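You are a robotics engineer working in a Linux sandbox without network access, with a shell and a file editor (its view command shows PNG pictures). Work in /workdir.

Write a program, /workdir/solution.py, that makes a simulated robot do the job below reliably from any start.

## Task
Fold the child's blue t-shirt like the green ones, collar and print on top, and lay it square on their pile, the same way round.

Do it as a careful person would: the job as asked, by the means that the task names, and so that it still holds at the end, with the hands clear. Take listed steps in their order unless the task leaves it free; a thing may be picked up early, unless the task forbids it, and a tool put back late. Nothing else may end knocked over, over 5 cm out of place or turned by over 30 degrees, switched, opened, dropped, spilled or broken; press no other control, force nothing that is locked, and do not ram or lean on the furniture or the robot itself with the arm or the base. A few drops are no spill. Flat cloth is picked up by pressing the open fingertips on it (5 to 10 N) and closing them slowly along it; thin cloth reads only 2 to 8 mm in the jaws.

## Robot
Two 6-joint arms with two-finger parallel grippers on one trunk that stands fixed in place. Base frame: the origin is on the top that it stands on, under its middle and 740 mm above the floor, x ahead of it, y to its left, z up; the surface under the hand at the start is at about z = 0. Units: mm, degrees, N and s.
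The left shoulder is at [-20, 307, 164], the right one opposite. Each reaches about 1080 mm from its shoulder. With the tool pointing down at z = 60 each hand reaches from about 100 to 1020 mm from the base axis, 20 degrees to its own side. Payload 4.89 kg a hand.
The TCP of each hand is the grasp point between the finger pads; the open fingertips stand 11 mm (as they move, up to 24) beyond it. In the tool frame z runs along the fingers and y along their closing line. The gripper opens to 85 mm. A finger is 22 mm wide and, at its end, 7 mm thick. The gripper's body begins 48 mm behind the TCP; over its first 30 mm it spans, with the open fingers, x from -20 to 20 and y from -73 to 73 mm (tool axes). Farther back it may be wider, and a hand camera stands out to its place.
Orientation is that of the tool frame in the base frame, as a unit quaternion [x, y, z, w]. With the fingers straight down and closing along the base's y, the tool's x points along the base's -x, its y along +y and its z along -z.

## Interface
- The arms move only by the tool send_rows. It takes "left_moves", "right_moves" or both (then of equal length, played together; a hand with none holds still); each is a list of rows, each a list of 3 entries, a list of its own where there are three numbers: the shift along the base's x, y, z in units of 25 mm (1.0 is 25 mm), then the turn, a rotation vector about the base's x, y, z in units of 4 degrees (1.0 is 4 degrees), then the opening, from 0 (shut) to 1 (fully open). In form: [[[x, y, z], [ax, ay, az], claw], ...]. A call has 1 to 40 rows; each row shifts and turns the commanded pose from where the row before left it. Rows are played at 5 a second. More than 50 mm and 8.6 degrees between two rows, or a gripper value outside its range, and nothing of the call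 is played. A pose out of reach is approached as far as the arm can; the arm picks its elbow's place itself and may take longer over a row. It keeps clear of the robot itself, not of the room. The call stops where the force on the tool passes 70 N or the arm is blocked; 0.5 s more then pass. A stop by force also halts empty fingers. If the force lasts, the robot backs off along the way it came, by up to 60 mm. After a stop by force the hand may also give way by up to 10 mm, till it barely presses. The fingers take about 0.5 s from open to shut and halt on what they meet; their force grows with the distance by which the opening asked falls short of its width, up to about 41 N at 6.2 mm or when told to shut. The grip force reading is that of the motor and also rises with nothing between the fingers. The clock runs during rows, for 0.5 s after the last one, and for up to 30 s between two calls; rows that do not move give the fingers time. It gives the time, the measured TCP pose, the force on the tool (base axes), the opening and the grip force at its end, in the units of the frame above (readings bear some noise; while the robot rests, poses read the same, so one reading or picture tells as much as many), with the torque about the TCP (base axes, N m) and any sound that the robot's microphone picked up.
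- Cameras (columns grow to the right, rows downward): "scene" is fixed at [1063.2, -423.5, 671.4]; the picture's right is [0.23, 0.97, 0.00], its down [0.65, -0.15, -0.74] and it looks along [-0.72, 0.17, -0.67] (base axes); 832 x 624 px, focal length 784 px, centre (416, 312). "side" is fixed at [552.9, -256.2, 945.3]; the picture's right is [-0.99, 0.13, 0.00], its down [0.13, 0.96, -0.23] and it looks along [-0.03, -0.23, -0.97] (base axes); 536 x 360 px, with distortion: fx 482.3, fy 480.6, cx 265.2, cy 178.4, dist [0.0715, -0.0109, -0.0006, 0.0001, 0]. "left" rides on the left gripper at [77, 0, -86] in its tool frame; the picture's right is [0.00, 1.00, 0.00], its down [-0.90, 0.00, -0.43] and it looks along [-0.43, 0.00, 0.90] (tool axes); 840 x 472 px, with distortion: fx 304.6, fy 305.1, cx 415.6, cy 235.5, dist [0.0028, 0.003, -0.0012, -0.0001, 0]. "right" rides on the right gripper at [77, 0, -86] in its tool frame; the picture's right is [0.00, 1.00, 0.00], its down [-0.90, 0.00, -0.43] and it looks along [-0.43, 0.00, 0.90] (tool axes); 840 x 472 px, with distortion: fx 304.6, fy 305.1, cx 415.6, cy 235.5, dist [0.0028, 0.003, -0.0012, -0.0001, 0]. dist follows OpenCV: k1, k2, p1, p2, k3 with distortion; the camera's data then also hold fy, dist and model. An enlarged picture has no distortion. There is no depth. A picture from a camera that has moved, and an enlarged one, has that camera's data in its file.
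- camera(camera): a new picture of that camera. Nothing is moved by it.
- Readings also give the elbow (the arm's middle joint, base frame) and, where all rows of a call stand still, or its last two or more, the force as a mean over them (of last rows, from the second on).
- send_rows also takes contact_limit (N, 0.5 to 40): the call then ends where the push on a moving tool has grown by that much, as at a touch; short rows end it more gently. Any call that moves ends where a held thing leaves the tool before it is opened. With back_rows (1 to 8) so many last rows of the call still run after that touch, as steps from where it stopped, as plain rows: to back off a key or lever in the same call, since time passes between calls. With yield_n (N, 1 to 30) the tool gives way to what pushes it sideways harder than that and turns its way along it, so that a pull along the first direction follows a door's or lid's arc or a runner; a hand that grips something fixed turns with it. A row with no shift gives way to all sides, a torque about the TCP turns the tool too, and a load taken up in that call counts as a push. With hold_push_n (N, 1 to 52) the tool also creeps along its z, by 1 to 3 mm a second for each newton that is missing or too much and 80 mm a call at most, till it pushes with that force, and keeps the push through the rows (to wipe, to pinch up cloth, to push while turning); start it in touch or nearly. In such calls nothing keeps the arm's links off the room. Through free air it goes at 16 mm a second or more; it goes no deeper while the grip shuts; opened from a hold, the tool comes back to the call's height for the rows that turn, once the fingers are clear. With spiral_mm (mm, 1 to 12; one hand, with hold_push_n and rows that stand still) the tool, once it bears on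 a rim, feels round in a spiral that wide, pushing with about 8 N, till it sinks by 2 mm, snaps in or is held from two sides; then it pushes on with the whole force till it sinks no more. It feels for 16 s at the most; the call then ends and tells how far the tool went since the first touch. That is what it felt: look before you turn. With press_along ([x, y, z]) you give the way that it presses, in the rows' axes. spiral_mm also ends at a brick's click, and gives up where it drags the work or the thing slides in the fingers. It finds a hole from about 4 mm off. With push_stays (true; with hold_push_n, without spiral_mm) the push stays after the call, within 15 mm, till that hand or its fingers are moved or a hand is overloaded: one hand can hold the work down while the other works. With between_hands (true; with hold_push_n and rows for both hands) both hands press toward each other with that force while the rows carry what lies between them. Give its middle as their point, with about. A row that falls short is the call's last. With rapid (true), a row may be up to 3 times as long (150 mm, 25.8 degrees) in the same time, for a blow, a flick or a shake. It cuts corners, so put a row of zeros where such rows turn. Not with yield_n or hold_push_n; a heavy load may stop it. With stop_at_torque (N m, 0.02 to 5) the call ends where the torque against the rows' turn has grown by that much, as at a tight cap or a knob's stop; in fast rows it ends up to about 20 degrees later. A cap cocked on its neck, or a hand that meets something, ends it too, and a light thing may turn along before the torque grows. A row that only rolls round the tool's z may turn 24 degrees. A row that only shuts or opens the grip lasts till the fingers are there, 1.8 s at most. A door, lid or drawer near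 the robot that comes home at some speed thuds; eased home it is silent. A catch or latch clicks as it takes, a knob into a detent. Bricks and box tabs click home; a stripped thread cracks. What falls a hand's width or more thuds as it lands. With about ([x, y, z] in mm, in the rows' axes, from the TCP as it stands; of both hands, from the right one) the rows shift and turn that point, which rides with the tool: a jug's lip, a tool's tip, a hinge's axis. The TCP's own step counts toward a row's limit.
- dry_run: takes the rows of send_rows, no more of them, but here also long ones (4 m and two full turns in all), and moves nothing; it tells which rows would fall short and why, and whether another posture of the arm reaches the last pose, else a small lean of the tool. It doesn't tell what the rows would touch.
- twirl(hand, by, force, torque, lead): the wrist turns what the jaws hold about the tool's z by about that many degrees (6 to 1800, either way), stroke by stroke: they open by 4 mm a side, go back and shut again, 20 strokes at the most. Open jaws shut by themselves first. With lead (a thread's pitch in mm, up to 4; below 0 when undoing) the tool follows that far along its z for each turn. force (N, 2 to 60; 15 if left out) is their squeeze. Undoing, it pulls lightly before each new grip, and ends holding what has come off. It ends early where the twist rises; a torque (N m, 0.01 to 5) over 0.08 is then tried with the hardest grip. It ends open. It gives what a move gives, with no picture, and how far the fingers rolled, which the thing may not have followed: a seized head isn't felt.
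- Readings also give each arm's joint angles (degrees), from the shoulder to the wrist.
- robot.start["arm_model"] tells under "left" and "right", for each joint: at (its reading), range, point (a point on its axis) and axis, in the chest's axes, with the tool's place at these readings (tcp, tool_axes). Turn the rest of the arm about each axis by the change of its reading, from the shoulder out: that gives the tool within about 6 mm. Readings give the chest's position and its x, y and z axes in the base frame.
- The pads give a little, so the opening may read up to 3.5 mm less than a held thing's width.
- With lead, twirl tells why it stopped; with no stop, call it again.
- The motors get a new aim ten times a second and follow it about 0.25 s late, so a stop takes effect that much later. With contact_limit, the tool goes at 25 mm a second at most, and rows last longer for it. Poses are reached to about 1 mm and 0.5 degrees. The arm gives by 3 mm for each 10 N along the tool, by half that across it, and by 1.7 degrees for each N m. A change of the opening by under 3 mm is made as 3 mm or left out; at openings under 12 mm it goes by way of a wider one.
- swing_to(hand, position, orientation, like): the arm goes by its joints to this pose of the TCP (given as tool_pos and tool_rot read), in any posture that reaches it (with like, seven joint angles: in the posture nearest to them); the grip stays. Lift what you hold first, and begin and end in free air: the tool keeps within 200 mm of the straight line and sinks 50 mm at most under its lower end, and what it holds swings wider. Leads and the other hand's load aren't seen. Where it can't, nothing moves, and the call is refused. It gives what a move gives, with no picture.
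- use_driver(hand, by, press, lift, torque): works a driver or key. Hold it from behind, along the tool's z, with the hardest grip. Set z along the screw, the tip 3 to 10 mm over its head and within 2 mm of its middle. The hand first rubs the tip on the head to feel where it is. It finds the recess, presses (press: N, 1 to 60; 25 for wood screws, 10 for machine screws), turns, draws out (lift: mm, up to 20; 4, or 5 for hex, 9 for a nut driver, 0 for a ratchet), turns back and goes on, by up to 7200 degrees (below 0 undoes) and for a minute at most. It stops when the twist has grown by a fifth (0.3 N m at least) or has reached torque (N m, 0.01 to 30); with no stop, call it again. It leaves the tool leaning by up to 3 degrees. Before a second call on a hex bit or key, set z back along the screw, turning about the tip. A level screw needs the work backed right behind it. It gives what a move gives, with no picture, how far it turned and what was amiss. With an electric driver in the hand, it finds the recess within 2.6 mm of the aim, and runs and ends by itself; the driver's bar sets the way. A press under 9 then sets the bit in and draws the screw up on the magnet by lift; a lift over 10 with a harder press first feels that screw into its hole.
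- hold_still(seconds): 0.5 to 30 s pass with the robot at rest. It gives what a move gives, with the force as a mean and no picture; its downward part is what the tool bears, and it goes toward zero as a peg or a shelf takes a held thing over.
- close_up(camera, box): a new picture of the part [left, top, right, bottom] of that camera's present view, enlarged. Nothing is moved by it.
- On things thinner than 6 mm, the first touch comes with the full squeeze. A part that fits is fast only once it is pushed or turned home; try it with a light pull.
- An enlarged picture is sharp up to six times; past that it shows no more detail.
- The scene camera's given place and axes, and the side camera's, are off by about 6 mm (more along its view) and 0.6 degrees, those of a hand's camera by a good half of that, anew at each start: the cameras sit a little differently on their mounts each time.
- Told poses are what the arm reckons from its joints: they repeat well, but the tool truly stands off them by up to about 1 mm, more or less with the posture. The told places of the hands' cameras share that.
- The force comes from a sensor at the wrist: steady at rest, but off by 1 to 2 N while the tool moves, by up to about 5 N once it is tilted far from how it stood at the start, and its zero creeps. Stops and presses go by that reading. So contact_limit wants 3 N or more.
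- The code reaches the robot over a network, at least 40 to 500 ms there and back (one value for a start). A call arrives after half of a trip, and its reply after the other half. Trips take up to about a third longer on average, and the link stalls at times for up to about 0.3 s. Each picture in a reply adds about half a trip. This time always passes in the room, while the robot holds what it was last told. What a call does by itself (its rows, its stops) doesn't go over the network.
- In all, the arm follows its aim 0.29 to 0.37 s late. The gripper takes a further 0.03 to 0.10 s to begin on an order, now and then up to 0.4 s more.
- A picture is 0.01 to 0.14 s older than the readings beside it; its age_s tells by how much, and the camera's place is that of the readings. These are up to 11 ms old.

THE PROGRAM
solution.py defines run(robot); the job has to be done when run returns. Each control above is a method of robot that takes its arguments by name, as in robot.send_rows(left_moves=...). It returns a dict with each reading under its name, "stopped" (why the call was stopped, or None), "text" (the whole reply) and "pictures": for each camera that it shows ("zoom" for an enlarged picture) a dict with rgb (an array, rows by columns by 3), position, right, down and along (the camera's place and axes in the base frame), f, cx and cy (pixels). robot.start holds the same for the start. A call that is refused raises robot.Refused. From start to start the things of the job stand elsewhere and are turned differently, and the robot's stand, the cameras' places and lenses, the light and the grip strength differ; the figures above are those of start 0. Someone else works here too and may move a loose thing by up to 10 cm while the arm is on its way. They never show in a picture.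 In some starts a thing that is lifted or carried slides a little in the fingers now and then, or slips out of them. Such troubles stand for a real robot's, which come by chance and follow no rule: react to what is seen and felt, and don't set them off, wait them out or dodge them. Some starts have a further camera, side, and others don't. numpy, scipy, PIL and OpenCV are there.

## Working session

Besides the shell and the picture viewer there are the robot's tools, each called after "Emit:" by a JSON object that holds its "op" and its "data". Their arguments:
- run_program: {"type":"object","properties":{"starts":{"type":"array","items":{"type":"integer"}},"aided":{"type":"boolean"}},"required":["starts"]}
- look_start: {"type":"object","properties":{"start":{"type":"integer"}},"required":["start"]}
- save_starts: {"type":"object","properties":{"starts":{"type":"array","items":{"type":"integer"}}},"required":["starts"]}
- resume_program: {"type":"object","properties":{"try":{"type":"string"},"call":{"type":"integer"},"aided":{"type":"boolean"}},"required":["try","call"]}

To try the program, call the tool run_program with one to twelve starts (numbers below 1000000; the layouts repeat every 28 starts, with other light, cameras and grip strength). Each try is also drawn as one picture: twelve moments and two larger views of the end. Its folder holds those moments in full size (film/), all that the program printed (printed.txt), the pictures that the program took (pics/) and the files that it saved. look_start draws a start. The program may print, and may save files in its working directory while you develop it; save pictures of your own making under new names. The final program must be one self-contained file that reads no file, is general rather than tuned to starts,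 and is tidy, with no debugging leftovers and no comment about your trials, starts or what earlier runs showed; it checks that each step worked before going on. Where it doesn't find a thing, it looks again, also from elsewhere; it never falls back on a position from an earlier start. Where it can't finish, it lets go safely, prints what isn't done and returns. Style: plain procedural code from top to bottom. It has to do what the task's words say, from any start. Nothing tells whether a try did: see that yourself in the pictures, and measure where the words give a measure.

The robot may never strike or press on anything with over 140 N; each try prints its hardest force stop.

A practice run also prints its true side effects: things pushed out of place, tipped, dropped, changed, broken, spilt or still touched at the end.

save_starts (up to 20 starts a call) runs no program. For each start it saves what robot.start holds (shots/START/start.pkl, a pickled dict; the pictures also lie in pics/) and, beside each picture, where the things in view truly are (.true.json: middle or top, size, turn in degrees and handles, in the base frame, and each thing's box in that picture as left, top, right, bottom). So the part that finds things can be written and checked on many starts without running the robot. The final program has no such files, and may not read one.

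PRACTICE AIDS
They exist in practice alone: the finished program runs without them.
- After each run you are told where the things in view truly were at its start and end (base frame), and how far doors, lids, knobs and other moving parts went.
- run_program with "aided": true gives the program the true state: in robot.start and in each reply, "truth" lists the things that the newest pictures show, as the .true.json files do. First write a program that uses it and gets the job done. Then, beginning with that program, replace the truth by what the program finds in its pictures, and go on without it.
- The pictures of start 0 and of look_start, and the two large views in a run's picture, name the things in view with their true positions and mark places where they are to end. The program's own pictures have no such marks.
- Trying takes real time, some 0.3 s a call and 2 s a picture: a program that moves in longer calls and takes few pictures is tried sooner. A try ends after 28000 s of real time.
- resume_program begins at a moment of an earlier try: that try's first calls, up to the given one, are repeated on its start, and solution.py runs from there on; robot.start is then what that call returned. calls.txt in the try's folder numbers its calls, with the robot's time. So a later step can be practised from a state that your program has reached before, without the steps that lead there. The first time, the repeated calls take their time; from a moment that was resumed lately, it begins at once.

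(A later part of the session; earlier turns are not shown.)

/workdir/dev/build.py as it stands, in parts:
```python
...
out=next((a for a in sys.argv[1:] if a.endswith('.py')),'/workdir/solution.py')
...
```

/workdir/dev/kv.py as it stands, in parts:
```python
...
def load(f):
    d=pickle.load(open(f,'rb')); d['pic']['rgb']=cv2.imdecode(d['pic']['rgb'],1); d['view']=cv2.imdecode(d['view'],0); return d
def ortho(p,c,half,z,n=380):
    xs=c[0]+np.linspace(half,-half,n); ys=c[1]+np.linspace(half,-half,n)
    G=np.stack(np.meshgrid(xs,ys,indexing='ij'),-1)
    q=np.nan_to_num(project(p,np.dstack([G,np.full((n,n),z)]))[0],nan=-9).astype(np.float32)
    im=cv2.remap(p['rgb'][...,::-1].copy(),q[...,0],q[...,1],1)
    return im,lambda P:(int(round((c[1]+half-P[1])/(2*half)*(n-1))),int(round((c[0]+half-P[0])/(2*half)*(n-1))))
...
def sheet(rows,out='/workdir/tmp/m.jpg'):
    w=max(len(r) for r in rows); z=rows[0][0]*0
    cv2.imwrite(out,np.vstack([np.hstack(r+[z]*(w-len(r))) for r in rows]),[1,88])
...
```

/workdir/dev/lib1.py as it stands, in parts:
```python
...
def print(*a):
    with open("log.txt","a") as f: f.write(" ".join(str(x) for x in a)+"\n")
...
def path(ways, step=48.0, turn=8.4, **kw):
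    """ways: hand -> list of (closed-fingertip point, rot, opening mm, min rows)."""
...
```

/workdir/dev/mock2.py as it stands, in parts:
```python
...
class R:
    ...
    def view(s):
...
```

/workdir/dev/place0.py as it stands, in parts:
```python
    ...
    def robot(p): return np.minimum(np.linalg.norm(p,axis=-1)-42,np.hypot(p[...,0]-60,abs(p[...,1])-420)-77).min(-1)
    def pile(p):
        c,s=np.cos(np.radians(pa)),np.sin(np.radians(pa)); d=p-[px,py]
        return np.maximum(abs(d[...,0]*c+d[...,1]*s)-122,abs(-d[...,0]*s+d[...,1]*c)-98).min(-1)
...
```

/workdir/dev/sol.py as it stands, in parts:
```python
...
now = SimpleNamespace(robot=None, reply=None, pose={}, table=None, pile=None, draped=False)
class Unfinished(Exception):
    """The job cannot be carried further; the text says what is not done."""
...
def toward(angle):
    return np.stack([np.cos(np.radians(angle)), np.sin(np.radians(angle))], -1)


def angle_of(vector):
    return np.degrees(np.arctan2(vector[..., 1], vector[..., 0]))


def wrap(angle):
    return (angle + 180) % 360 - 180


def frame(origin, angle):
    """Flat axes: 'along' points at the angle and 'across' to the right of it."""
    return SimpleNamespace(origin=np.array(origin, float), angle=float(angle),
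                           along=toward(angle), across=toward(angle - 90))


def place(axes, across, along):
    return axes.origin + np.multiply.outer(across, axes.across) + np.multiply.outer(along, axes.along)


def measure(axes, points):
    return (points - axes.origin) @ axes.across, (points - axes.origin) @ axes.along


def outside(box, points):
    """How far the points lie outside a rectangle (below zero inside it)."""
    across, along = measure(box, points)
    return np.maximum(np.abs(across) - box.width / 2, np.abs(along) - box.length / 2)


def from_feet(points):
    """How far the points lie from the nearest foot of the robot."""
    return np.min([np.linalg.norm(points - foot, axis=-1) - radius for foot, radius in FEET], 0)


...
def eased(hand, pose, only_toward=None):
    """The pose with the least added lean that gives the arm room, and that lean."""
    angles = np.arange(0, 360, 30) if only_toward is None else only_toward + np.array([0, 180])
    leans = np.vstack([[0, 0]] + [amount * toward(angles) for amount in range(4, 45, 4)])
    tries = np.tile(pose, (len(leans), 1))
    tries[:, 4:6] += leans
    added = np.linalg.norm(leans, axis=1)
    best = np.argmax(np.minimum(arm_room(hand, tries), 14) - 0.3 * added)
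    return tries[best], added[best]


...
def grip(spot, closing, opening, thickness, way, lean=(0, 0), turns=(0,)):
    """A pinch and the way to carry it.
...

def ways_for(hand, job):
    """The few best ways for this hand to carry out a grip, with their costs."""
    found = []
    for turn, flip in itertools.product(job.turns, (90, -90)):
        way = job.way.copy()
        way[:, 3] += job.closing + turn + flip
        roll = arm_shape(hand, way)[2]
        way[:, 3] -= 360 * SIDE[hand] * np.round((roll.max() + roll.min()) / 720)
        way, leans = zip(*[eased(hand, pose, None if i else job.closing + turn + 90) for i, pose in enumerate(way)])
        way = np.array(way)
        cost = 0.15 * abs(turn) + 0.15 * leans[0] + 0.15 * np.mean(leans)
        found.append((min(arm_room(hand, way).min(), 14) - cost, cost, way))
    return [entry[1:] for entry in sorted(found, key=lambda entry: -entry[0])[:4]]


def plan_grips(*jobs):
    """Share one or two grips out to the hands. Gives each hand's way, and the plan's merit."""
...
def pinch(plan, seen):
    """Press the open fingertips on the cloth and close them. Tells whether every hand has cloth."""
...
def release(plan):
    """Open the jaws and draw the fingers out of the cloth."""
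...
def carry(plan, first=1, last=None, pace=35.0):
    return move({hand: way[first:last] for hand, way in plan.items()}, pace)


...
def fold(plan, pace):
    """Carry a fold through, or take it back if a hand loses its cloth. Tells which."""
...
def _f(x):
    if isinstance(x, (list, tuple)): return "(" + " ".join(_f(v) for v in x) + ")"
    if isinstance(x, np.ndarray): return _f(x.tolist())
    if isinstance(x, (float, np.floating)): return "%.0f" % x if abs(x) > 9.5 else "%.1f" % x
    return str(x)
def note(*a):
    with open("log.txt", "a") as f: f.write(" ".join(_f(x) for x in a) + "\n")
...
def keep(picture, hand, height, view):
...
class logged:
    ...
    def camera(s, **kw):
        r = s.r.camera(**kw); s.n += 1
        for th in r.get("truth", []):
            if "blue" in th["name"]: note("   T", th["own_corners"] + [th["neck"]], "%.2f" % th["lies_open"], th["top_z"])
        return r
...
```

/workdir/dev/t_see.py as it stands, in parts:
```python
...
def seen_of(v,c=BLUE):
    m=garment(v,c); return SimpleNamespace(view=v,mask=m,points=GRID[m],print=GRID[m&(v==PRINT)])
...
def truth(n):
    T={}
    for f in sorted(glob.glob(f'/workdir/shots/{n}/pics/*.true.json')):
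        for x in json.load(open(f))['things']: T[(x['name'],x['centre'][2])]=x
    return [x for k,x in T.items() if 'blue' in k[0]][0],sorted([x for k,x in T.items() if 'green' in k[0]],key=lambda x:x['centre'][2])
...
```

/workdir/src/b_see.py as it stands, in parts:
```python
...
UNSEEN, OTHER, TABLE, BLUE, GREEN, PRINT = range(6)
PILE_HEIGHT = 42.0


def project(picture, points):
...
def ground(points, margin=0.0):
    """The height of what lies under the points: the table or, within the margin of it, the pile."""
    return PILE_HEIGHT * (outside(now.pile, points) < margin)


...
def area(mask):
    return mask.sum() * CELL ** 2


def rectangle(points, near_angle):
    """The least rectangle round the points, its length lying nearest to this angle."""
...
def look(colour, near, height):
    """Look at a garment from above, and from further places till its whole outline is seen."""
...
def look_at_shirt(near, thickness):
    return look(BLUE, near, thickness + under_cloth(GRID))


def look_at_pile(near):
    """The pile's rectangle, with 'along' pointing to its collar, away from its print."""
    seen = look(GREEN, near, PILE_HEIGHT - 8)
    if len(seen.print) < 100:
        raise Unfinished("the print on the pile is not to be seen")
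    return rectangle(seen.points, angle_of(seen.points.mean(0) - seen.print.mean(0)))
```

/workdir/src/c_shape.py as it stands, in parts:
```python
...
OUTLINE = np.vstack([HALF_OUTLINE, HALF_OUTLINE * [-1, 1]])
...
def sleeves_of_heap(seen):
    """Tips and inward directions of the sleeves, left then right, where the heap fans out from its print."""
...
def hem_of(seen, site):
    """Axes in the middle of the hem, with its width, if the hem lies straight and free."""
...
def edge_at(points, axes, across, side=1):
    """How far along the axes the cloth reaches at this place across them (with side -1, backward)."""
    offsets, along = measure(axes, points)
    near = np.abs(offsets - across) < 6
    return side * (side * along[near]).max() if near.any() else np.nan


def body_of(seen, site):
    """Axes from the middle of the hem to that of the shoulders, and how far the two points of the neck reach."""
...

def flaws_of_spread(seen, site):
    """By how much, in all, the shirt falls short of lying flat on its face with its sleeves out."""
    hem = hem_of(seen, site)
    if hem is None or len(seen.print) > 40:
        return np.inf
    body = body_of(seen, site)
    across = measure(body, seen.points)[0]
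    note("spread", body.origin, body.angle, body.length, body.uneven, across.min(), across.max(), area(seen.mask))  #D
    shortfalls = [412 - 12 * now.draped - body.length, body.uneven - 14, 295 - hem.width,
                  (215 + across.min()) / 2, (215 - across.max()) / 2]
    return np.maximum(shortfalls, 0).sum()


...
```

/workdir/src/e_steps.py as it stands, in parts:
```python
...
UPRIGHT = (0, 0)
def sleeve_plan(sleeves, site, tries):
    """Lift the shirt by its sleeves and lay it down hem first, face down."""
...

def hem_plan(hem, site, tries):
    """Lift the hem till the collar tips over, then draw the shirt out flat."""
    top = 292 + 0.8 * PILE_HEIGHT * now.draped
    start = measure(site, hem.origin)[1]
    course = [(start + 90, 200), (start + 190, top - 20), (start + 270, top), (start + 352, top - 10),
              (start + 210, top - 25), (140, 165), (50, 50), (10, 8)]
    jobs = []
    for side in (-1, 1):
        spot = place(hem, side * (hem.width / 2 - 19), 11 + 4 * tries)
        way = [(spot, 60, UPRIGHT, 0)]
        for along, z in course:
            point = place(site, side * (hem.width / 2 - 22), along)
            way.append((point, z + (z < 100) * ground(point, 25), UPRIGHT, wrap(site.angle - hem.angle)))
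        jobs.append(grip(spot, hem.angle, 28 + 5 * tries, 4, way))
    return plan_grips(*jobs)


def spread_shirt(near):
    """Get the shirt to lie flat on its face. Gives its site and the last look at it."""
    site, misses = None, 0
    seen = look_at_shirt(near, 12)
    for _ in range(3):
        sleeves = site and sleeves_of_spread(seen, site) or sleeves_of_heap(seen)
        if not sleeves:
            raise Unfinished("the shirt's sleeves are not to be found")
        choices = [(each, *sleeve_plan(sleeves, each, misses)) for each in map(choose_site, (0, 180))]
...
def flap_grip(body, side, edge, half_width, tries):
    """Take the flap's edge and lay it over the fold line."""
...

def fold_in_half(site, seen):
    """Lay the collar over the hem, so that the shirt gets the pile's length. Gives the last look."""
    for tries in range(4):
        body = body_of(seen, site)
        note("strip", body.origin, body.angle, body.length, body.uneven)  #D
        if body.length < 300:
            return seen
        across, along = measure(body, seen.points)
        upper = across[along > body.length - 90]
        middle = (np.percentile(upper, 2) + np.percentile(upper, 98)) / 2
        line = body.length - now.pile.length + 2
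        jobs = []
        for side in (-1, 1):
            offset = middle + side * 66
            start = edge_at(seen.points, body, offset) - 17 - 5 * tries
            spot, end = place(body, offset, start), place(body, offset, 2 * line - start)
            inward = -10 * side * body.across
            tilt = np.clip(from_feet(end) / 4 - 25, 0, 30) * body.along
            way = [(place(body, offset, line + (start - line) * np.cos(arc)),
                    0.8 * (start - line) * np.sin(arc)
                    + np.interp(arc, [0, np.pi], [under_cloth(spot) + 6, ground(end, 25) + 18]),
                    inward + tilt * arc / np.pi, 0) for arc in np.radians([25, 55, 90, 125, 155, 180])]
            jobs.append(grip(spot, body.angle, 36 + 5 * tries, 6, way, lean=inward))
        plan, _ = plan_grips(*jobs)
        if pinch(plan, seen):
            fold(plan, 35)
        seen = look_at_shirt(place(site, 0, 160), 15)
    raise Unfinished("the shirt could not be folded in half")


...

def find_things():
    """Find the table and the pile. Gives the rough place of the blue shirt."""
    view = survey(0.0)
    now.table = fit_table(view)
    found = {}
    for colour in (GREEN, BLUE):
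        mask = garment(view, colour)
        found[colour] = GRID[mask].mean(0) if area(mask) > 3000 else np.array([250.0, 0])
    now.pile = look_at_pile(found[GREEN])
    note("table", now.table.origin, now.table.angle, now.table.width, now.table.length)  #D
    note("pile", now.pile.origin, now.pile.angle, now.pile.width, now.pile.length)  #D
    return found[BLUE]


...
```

View /workdir/tmp/m.jpg

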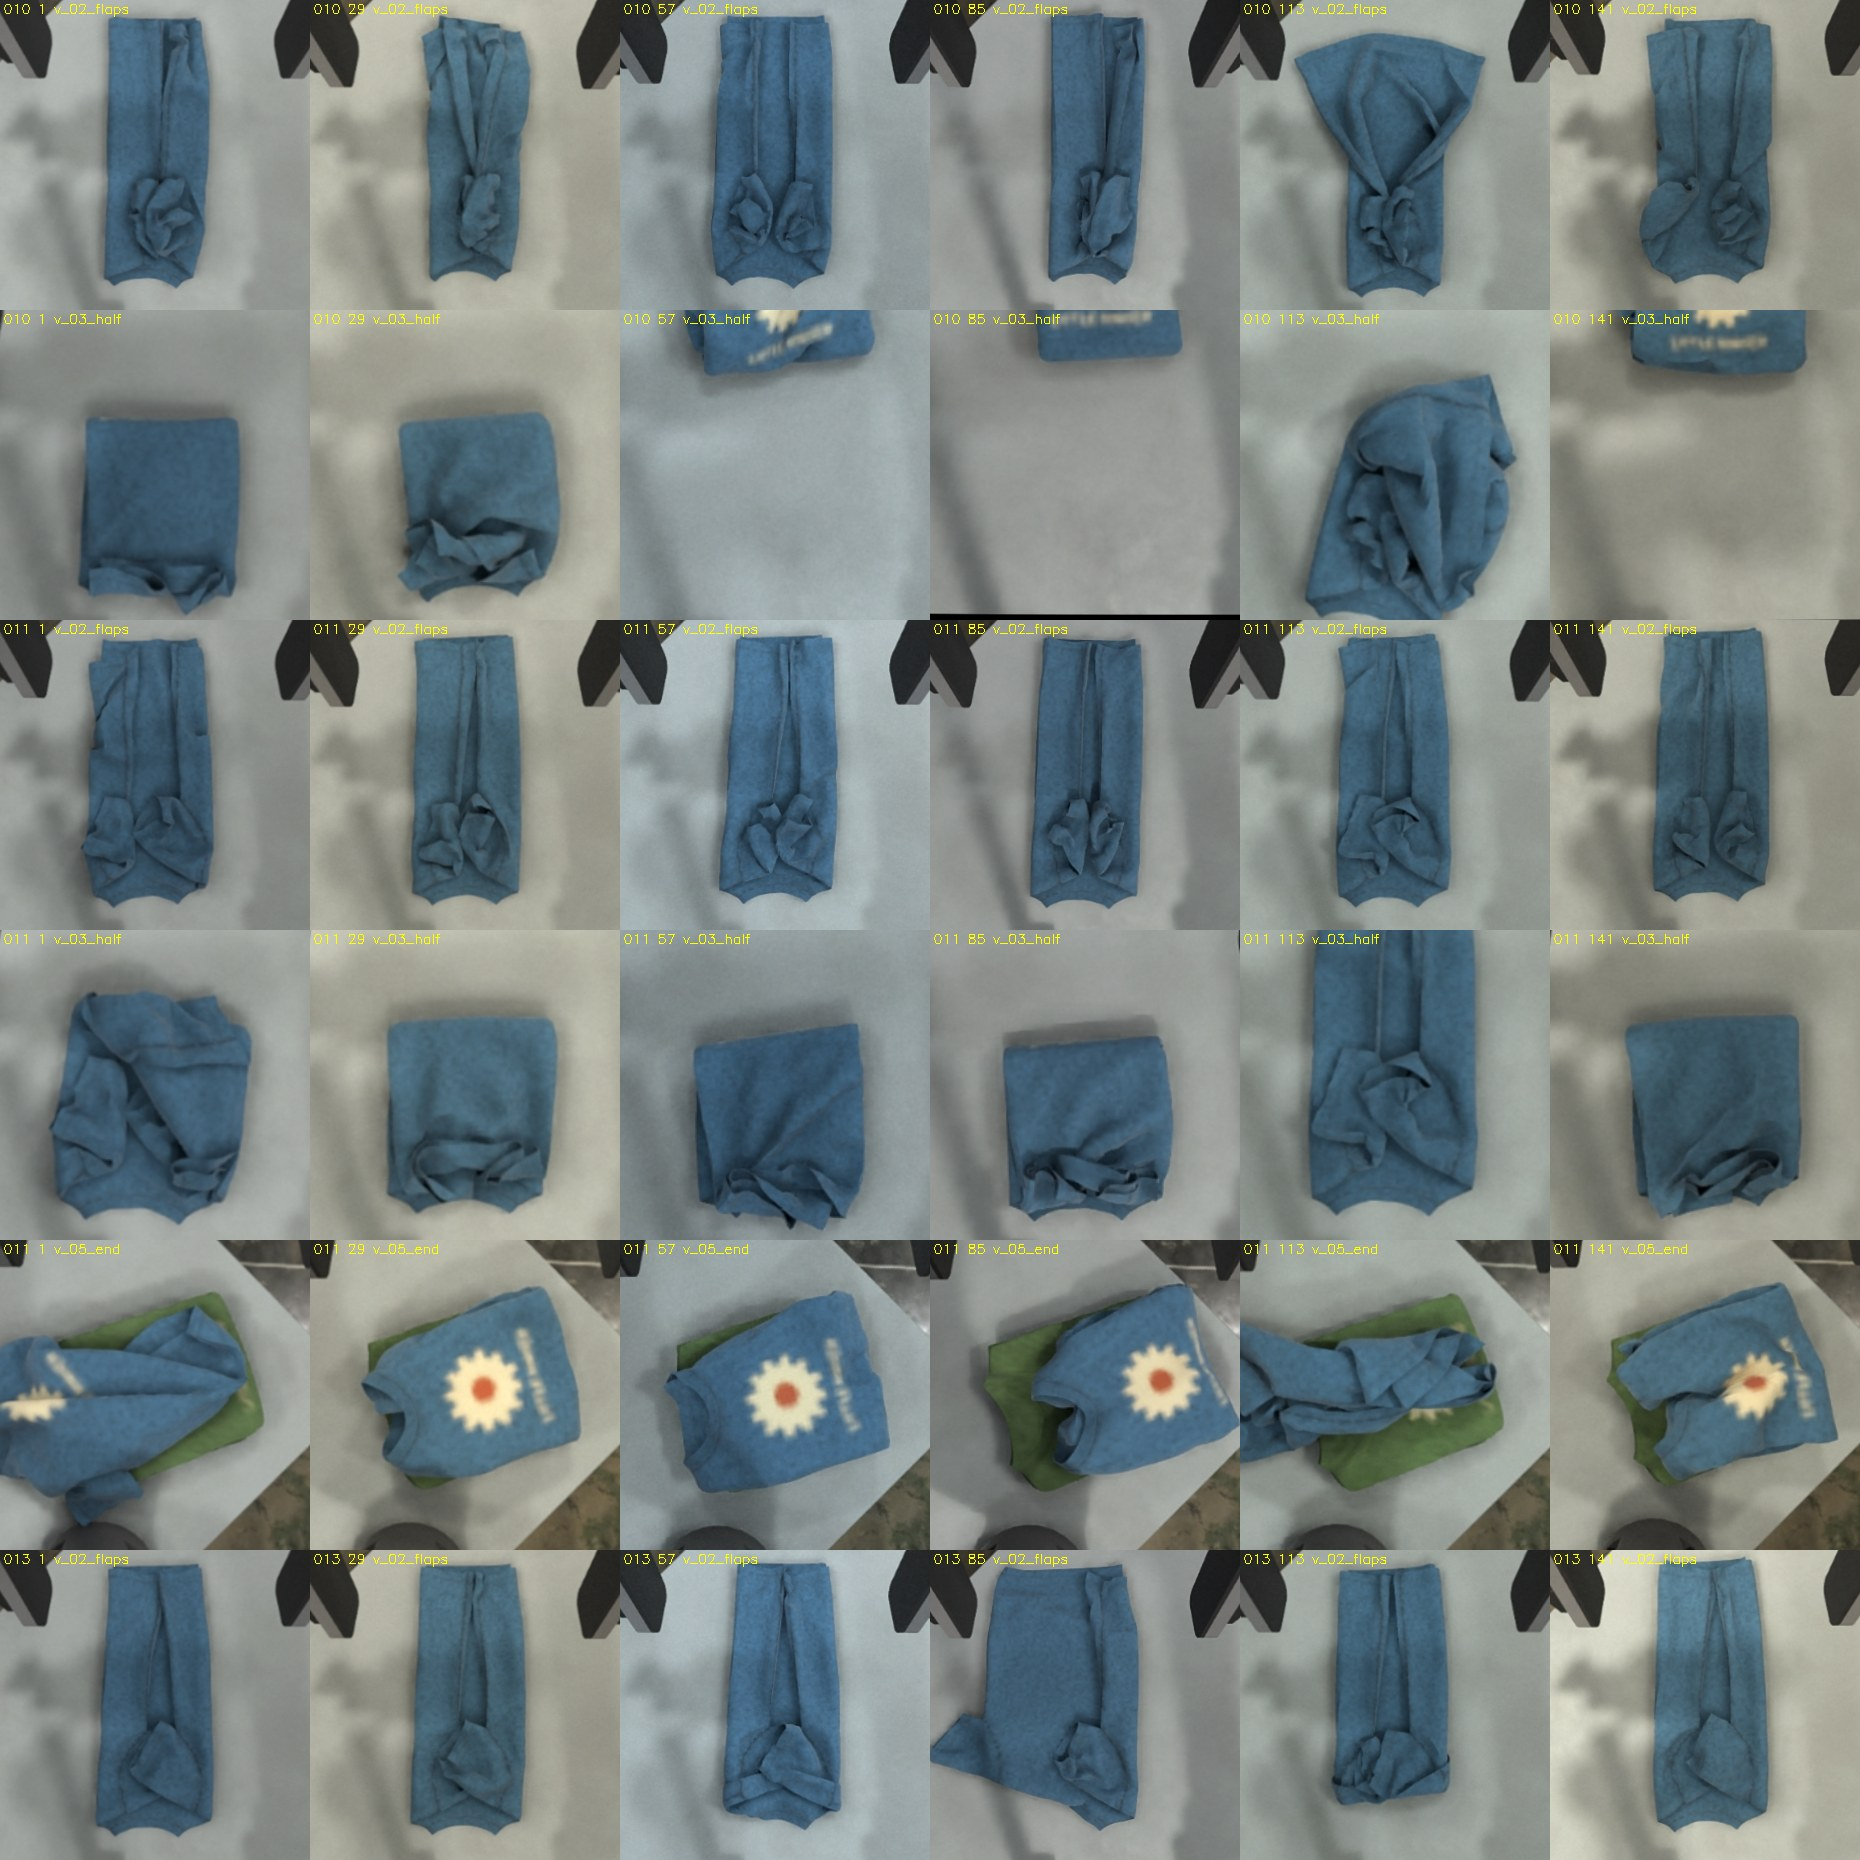

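```bash
cd /workdir && python - <<'E'
import sys; sys.path.insert(0,'dev')
from kv import *
rows=[[],[]]
for i,n in enumerate((1,7,9,20,15,5)):
    f=sorted(glob.glob(f'runs/014_start{n}/k_*look_at_pile.pkl'))[0]; d=load(f); b,g=truth(n); now.table=d['table']
    im,to=ortho(d['pic'],g[-1]['centre'],170,40,620)
    for x,c in zip(g,((255,0,0),(0,0,255))):
        r=frame(x['centre'][:2],x['yaw']+90); r.width,r.length=x['size'][:2]
        cv2.polylines(im,[np.array([to(place(r,a*r.width/2,e*r.length/2)) for a,e in((1,1),(1,-1),(-1,-1),(-1,1))])],True,c,1)
    s=seen_of(d['view'],GREEN); r=rectangle(s.points,angle_of(s.points.mean(0)-s.print.mean(0)))
    cv2.polylines(im,[np.array([to(place(r,a*r.width/2,e*r.length/2)) for a,e in((1,1),(1,-1),(-1,-1),(-1,1))])],True,(0,255,255),1)
    print(n,g[-1],sol._f([r.origin,r.angle-90,r.width,r.length]), d['pic']['position'].round())
    rows[i//3].append(im)
sheet(rows)
for n in range(28):
    b,g=truth(n)
    if g and g[0]['centre'][1]<-300:
        r=frame(g[-1]['centre'][:2],g[-1]['yaw']-90); print(n,g[-1]['centre'],g[-1]['yaw'],'left corner r=%.0f'%np.linalg.norm(place(r,-68,100)-[60,420]),'sleeves',[c[:2] for c in b['own_corners'][2:]])
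E
```

```text
1 {'name': 'folded green t-shirt', 'centre': [302.0, -490.0, 31.0], 'size': [189.0, 229.0, 21.0], 'yaw': 20.0, 'tilt': 0, 'foot_top_z': [21.0, 42.0], 'box': [326, 208, 473, 347]} ((303 -492) 20 181 222) [ 331. -504.  511.]
7 {'name': 'folded green t-shirt', 'centre': [434.0, -579.0, 31.0], 'size': [189.0, 229.0, 21.0], 'yaw': 69.0, 'tilt': 0, 'foot_top_z': [21.0, 42.0], 'box': [130, 260, 228, 363]} ((438 -580) 68 179 215) [ 474. -597.  511.]
9 {'name': 'folded green t-shirt', 'centre': [466.0, -1.0, 31.0], 'size': [189.0, 229.0, 21.0], 'yaw': 113.0, 'tilt': 0, 'foot_top_z': [21.0, 42.0], 'box': [336, 171, 405, 251]} ((469 -3.5) -247 178 216) [511. -23. 511.]
20 {'name': 'folded green t-shirt', 'centre': [471.0, -18.0, 31.0], 'size': [189.0, 229.0, 21.0], 'yaw': 140.0, 'tilt': 0, 'foot_top_z': [21.0, 42.0], 'box': [53, 246, 166, 364]} ((473 -18) -220 182 220) [513. -36. 512.]
15 {'name': 'folded green t-shirt', 'centre': [366.0, -17.0, 31.0], 'size': [189.0, 229.0, 21.0], 'yaw': 162.0, 'tilt': 0, 'foot_top_z': [21.0, 42.0], 'box': [317, 157, 404, 243]} ((369 -13) -198 176 214) [401. -23. 510.]
5 {'name': 'folded green t-shirt', 'centre': [454.0, 57.0, 31.0], 'size': [189.0, 229.0, 21.0], 'yaw': 138.0, 'tilt': 0, 'foot_top_z': [21.0, 42.0], 'box': [343, 222, 439, 335]} ((450 56) -222 181 218) [489.  46. 513.]
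0 [406.0, -599.0, 31.0] 66.0 left corner r=1101 sleeves [[690.0, -519.0], [502.0, -408.0]]
1 [302.0, -490.0, 31.0] 20.0 left corner r=1038 sleeves [[597.0, -342.0], [406.0, -237.0]]
3 [364.0, -450.0, 31.0] 55.0 left corner r=970 sleeves [[680.0, -408.0], [462.0, -394.0]]
4 [341.0, -521.0, 31.0] 33.0 left corner r=1063 sleeves [[703.0, -374.0], [518.0, -258.0]]
7 [434.0, -579.0, 31.0] 69.0 left corner r=1089 sleeves [[764.0, -400.0], [547.0, -420.0]]
8 [312.0, -482.0, 31.0] 43.0 left corner r=1000 sleeves [[677.0, -283.0], [463.0, -239.0]]
10 [317.0, -549.0, 31.0] 47.0 left corner r=1057 sleeves [[656.0, -351.0], [438.0, -363.0]]
11 [316.0, -507.0, 31.0] 64.0 left corner r=984 sleeves [[620.0, -393.0], [413.0, -326.0]]
13 [351.0, -552.0, 31.0] 47.0 left corner r=1072 sleeves [[635.0, -438.0], [425.0, -381.0]]
14 [415.0, -653.0, 31.0] 48.0 left corner r=1188 sleeves [[788.0, -425.0], [570.0, -439.0]]
17 [403.0, -508.0, 31.0] 59.0 left corner r=1031 sleeves [[631.0, -407.0], [470.0, -260.0]]
19 [300.0, -518.0, 31.0] 47.0 left corner r=1022 sleeves [[610.0, -250.0], [391.0, -246.0]]
24 [326.0, -479.0, 31.0] 70.0 left corner r=950 sleeves [[709.0, -342.0], [495.0, -298.0]]
26 [347.0, -446.0, 31.0] 55.0 left corner r=959 sleeves [[643.0, -301.0], [456.0, -189.0]]
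```

View /workdir/tmp/m.jpg

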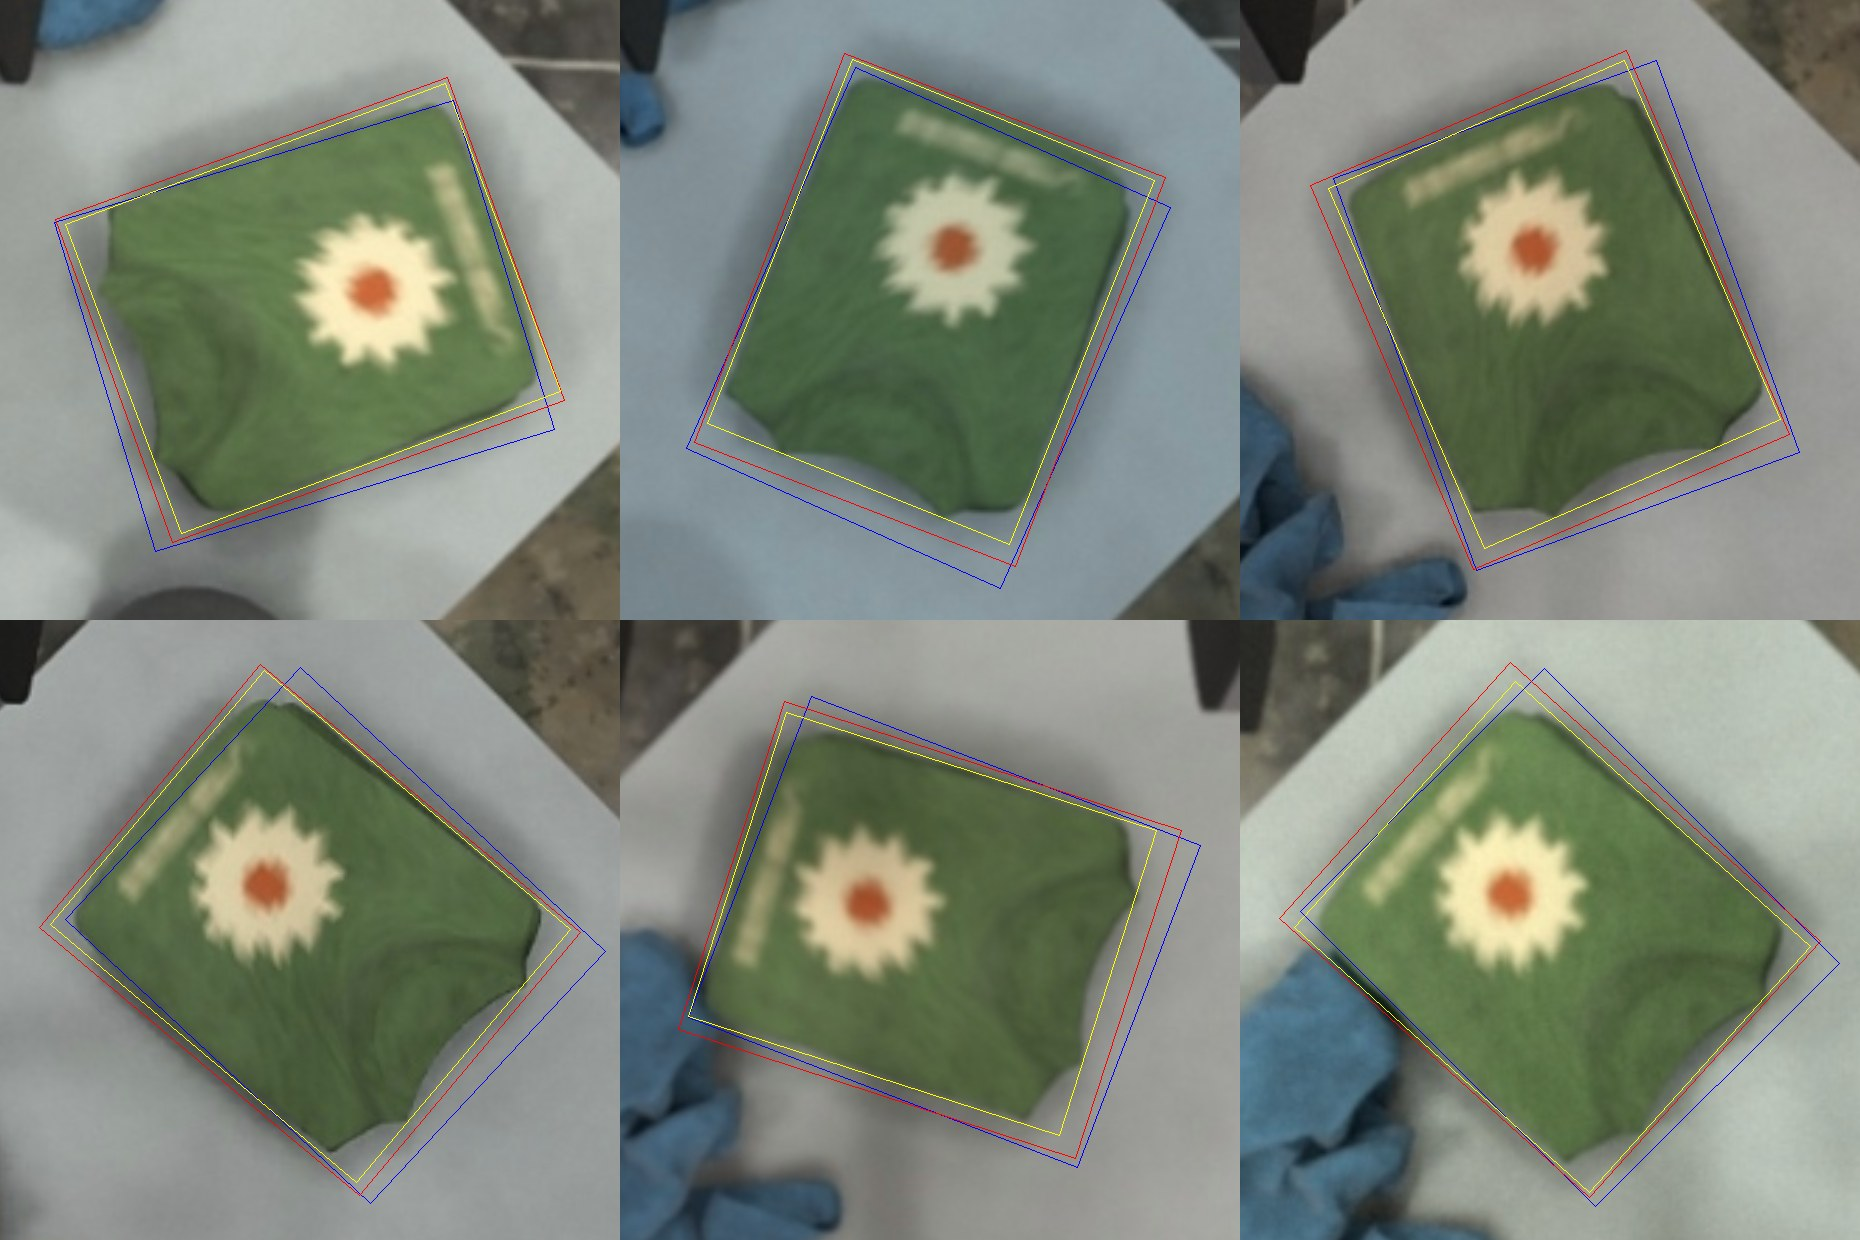

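```bash
cd /workdir && grep -h -E "^spread|^strip" runs/014_start{9,20,15,5}/log.txt; cp -r src src_014 && python - <<'E'
p='src/a_arm.py'; s=open(p).read()
s=s.replace("for amount in range(4, 45, 4)","for amount in range(4, 53, 4)")
open(p,'w').write(s)

p='src/b_see.py'; s=open(p).read()
s=s.replace('''    return rectangle(seen.points, angle_of(seen.points.mean(0) - seen.print.mean(0)))
''','''    pile = rectangle(seen.points, angle_of(seen.points.mean(0) - seen.print.mean(0)))
    pile.width, pile.length = pile.width + ROUNDED_EDGES, pile.length + ROUNDED_EDGES
    return pile
''').replace("PILE_HEIGHT = 42.0\n","PILE_HEIGHT = 42.0\nROUNDED_EDGES = 8.0\n")
open(p,'w').write(s)

p='src/c_shape.py'; s=open(p).read()
a=s.index("def flaws_of_spread")
s=s[:a]+'''def lies_flat(seen, site):
    """Whether the shirt lies on its face at its full length, with its collar and both shoulders out."""
    hem = hem_of(seen, site)
    if hem is None or len(seen.print) > 40:
        return False
    body = body_of(seen, site)
    across = measure(body, seen.points)[0]
    note("spread", body.origin, body.angle, body.length, body.uneven, across.min(), across.max(), area(seen.mask))  #D
    return (body.length > 412 - 14 * now.draped and body.uneven < 12 + 6 * now.draped
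            and hem.width > 280 and min(-across.min(), across.max()) > 170)


def site_for(angle):
    """The best place to spread the shirt with its collar pointing at this angle: axes at the hem, with a merit."""
    middles = np.stack(np.meshgrid(np.arange(250, 520, 5.0), np.arange(-200, 201, 5.0)), -1).reshape(-1, 2)
    axes = frame(-212 * toward(angle), angle)
    cloth = middles[:, None] + place(axes, *OUTLINE.T)
    from_pile = outside(now.pile, cloth).min(1)
    merit = (np.min([10 - outside(now.table, cloth).max(1), from_feet(cloth).min(1) - 45], 0).clip(max=45)
             + 0.3 * from_pile.clip(0, 50) - 0.02 * np.abs(middles[:, 0] - 390) - 0.0006 * middles[:, 1] ** 2)
    pick = np.argmax(merit)
    site = frame(middles[pick] + axes.origin, angle)
    site.merit, site.draped = merit[pick], bool(from_pile[pick] < -15)
    return site


'''
open(p,'w').write(s)

p='src/d_hold.py'; s=open(p).read()
s=s.replace('''def ways_for(hand, job):''','''def on_one_level(choices, opening):
    """The first of these (spot, closing angle) pairs at which no fingertip is near an edge of the pile."""
    def margin(choice):
        reach = opening / 2 + 7
        distance = outside(now.pile, place(frame(*choice), *np.meshgrid([-11, 11], [-reach, 0, reach])))
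        return min(max(distance.min() - 10, -distance.max() - 2), 0)
    return max(choices, key=margin)


def ways_for(hand, job):''')
open(p,'w').write(s)

p='src/e_steps.py'; s=open(p).read()
a=s.index("def hem_plan"); b=s.index("def spread_shirt")
s=s[:a]+'''def hem_plan(hem, site, hang, tries):
    """Lift the hem, till the collar tips over or till the whole shirt hangs, then draw the shirt out flat."""
    raised = PILE_HEIGHT * site.draped
    start = measure(site, hem.origin)[1]
    if hang:
        course = [(start + 120, 280), (270, 440 + raised), (340, 440 + raised), (330, 395 + raised),
                  (270, 312 + 0.7 * raised), (60, 60), (10, 8)]
    else:
        top = 292 + 0.8 * raised
        course = [(start + 90, 200), (start + 190, top - 20), (start + 270, top), (start + 352, top - 10),
                  (start + 210, top - 25), (140, 165), (50, 50), (10, 8)]
    jobs = []
    for side in (-1, 1):
        spot = place(hem, side * (hem.width / 2 - 19), 11 + 4 * tries)
        way = [(spot, 60, UPRIGHT, 0)]
        for along, z in course:
            point = place(site, side * (hem.width / 2 - 22), along)
            way.append((point, z + (z < 100) * ground(point, 25), UPRIGHT, wrap(site.angle - hem.angle)))
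        jobs.append(grip(spot, hem.angle, 28 + 5 * tries, 4, way))
    return plan_grips(*jobs)


'''+s[b:]
a=s.index("def fold_in_half"); b=s.index("def find_things")
s=s[:a]+'''def best_spread(jobs_at):
    """Plan two grips that lie close together, with the hands leaning apart as little as they must."""
    best = {}, -np.inf
    for apart in (10, 20, 30):
        plan, merit = plan_grips(*jobs_at(apart))
        if merit - 0.3 * apart > best[1]:
            best = plan, merit - 0.3 * apart
        if merit > 8:
            break
    return best


def half_plan(points, body, tries):
    """Lay the hem on the shoulders, so that the shirt gets the pile's length."""
    line = body.length - now.pile.length - 7
    across, along = measure(body, points)
    lower = np.percentile(across[along < 60], [1, 99])
    upper = np.percentile(across[np.abs(along - 2 * line + 40) < 30], [1, 99]).mean()

    def jobs_at(apart):
        for side, edge in zip((-1, 1), lower):
            offset = edge - side * 24
            start = edge_at(points, body, offset, -1) + 15 + 4 * tries
            spot, end = place(body, offset, start), place(body, offset - lower.mean() + upper, 2 * line - start)
            inward = -apart * side * body.across
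            way = [(spot + (end - spot) * (1 - np.cos(arc)) / 2,
                    0.8 * (line - start) * np.sin(arc) + np.interp(arc, [0, np.pi], [6, ground(end, 25) + 20]),
                    inward - 35 * arc / np.pi * body.along, 0) for arc in np.radians([25, 55, 90, 125, 155, 180])]
            yield grip(spot, body.angle, 32 + 5 * tries, 5, way, lean=inward)
    return best_spread(jobs_at)


def fold_in_half(axes, seen):
    """Fold the strip across. Gives the last look."""
    for tries in range(4):
        body = body_of(seen, axes)
        note("strip", body.origin, body.angle, body.length, body.uneven)  #D
        if body.length < 300:
            return seen
        plan, _ = half_plan(seen.points, body, tries)
        if pinch(plan, seen):
            fold(plan, 35)
        seen = look_at_shirt(place(axes, 0, 300), 15)
    raise Unfinished("the shirt could not be folded in half")


def packet_of(seen, collar_angle):
    """Axes in the middle of the folded shirt's fold, pointing to its collar, with its width and length."""
    box = rectangle(seen.points, collar_angle)
    across, along = measure(box, seen.points)
    left, right = np.percentile(across[np.abs(along - along.min() - 40) < 20], [0.5, 99.5])
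    ends = [place(box, u, edge_at(seen.points, box, u, -1)) for u in (left + 25, right - 25)]
    packet = frame(np.mean(ends, 0), angle_of(ends[1] - ends[0]) + 90)
    packet.width, packet.length = right - left, box.length
    note("packet", packet.origin, packet.angle, packet.width, packet.length, box.angle, box.width, area(seen.mask))  #D
    return packet


def turnover_plan(packet, short, tries):
    """Lift the folded shirt by the corners of its fold, and lay it on the pile with its other side up.

    It hangs free on the way. Its collar brushes over the pile's edge and is laid down first.
    """
    goal = frame(place(now.pile, 0, now.pile.length / 2 + short), now.pile.angle + 180)
    turn = wrap(goal.angle - packet.angle)
    drop, opening = now.pile.length, 36 + 5 * tries
    high = PILE_HEIGHT + drop + 25
    course = [(-45, drop + 20), (-35, drop - 24), (25, drop - 32), (75, drop - 64),
              (135, drop - 121), (185, drop - 174), (drop - 12, 14)]

    def jobs_at(apart):
        for side in (-1, 1):
            edge = packet.width / 2
            choices = [(place(packet, side * (edge - inset), 14 + 4 * tries), packet.angle) for inset in (26, 16, 36, 46)]
            choices += [(place(packet, side * (edge - 14), along), packet.angle + 90) for along in (18, 30)]
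            spot, closing = on_one_level(choices, opening)
            offset = measure(packet, spot)[0]
            inward = -apart * side * packet.across
            way = [(place(packet, offset, along), z + ground(spot, 40), inward, 0) for along, z in ((22, 50), (70, 150))]
            way.append((place(packet, offset, 130), high, inward, 0))
            halfway = frame((place(packet, 0, 130) + place(goal, 0, -45)) / 2, packet.angle + turn / 2)
            way.append((place(halfway, offset, 0), high, -apart * side * halfway.across, turn / 2))
            way += [(place(goal, offset, along), PILE_HEIGHT + z,
                     -apart * side * goal.across - 20 * np.clip(along / drop, 0, 1) * goal.along, turn)
                    for along, z in course]
            yield grip(spot, closing, opening, 10, way, lean=inward * (closing == packet.angle))
    return best_spread(jobs_at)


def lay_on_pile(axes, seen):
    """Bring the folded shirt onto the pile, as far along it as both hands reach. Gives the last look."""
    for tries in range(4):
        packet = packet_of(seen, axes.angle)
        for short in (0, 12, 25, 40, 60, 85, 110, 135):
            plan, merit = turnover_plan(packet, short, tries)
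            if merit > -12:
                break
        note("short", short, merit)  #D
        if pinch(plan, seen):
            carry(plan, 1, 6, 35)
            keep(now.robot.camera(camera="scene")["pictures"]["scene"], "scene", 0, seen.view)  #D
            carry(plan, 6, pace=25)
            release(plan)
            return look(BLUE, now.pile.origin, PILE_HEIGHT + 14)
        seen = look_at_shirt(seen.points.mean(0), 15)
    raise Unfinished("the folded shirt could not be picked up")


'''+s[b:]
open(p,'w').write(s)
E
python dev/build.py /workdir/dev/sol.py
cat > dev/study.py <<'E'
import sys; sys.path.insert(0,'/workdir/dev')
from mock2 import *
def setup(n):
    r=R(n); now.robot=r; now.table=r.L['table']; now.pile=r.L['pile']; now.pile.width,now.pile.length=187,225; now.draped=False; return r
def merits(r,site):
    r.site=site; r.stage=0; now.draped=False; sl=sleeves_of_heap(seen_of(r.view())); now.draped=site.draped
    m=[sleeve_plan(sl,site,0)[1]]
    hem=frame(place(site,0,100),site.angle); hem.width=294
    m+=[hem_plan(hem,site,h,0)[1] for h in (False,True)]
    for s in(-1,1): m.append(plan_grips(flap_grip(site,s,place(site,s*157,28),85,0),flap_grip(site,s,place(site,s*240,325),90,0))[1])
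    r.stage=4; s=seen_of(r.view()); m.append(half_plan(s.points,body_of(s,site),0)[1])
    p=frame(place(site,0,200),site.angle); p.width,p.length=186,225
    for short in (0,25,60,110,135):
        t=turnover_plan(p,short,0)[1]
        if t>-12: break
    return m+[t,short]
if __name__=='__main__':
  for n in sys.argv[1].split(','):
    r=setup(int(n))
    for a in map(int,sys.argv[2].split(',')):
        st=site_for(a); print(n,a,sol._f([st.origin,st.merit,int(st.draped)]),[int(x) for x in merits(r,st)],flush=True)
E
(python dev/study.py 1,7,24 225,240,255,270,285 > tmp/a.txt 2>&1 & python dev/study.py 14,19,0 225,240,255,270,285 > tmp/b.txt 2>&1; wait); cat tmp/a.txt tmp/b.txt
```

```text
spread (134 23) -3.2 405 4.2 -223 228 127180
strip (118 25) -3.9 428 2.7
strip (134 18) -3.3 414 6.1
strip (143 14) -2.8 412 5.2
strip (142 5.8) -0.4 203 0.8
spread (135 35) -7.0 406 18 -227 228 133216
strip (122 32) -8.2 418 13
strip (110 29) -6.1 206 5.5
spread (102 -39) -2.0 394 1.0 -211 199 119268
strip (97 -28) -3.1 387 3.5
strip (56 -33) 4.9 215 19
spread (125 18) -4.5 406 17 -220 230 131980
strip (117 34) -8.2 403 13
strip (124 34) -6.4 379 27
strip (104 30) -3.8 182 3.6
/workdir/dev/sol.py 1031 lines
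1 225 ((540 145) 60 0) [16, 17, 18, 18, 15, 11, -106, 135]
1 240 ((501 129) 58 0) [16, 16, 18, 18, 15, 7, -4, 110]
1 255 ((415 160) 58 0) [16, 15, 17, 17, 16, 3, 0, 110]
1 270 ((335 197) 59 0) [15, 15, 15, 16, 15, 4, 0, 110]
1 285 ((305 190) 59 0) [14, 14, 15, 17, 14, 11, 0, 110]
7 225 ((540 145) 60 0) [12, 17, 18, 18, 15, 11, -207, 135]
7 240 ((501 129) 58 0) [12, 16, 18, 18, 15, 7, -180, 135]
7 255 ((415 160) 58 0) [12, 15, 17, 17, 16, 3, -180, 135]
7 270 ((335 197) 59 0) [12, 15, 15, 16, 15, 4, -180, 135]
7 285 ((305 190) 59 0) [11, 14, 15, 17, 14, 11, -180, 135]
24 225 ((540 145) 60 0) [15, 17, 18, 18, 15, 11, -272, 135]
24 240 ((501 129) 58 0) [15, 16, 18, 18, 15, 7, -273, 135]
24 255 ((415 160) 58 0) [15, 15, 17, 17, 16, 3, -273, 135]
24 270 ((335 197) 59 0) [15, 15, 15, 16, 15, 4, -273, 135]
24 285 ((305 190) 59 0) [14, 14, 15, 17, 14, 11, -272, 135]
14 225 ((540 140) 60 0) [10, 17, 18, 18, 15, 5, -258, 135]
14 240 ((496 119) 57 0) [10, 16, 17, 18, 15, 7, -209, 135]
14 255 ((415 155) 58 0) [10, 15, 17, 16, 16, 1, -210, 135]
14 270 ((330 192) 59 0) [10, 15, 15, 16, 15, 4, -130, 135]
14 285 ((295 190) 59 0) [10, 15, 15, 17, 14, 11, -167, 135]
19 225 ((540 145) 60 0) [15, 17, 18, 18, 15, 11, -192, 135]
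19 240 ((501 129) 58 0) [15, 16, 18, 18, 15, 7, -192, 135]
19 255 ((415 160) 58 0) [15, 15, 17, 17, 16, 3, -192, 135]
19 270 ((335 197) 59 0) [15, 15, 15, 16, 15, 4, -192, 135]
19 285 ((305 190) 59 0) [14, 14, 15, 17, 14, 11, -192, 135]
0 225 ((540 145) 60 0) [13, 17, 18, 18, 15, 11, -256, 135]
0 240 ((501 129) 58 0) [13, 16, 18, 18, 15, 7, -256, 135]
0 255 ((415 160) 58 0) [13, 15, 17, 17, 16, 3, -256, 135]
0 270 ((335 197) 59 0) [13, 15, 15, 16, 15, 4, -256, 135]
0 285 ((305 190) 59 0) [13, 14, 15, 17, 14, 11, -256, 135]
```

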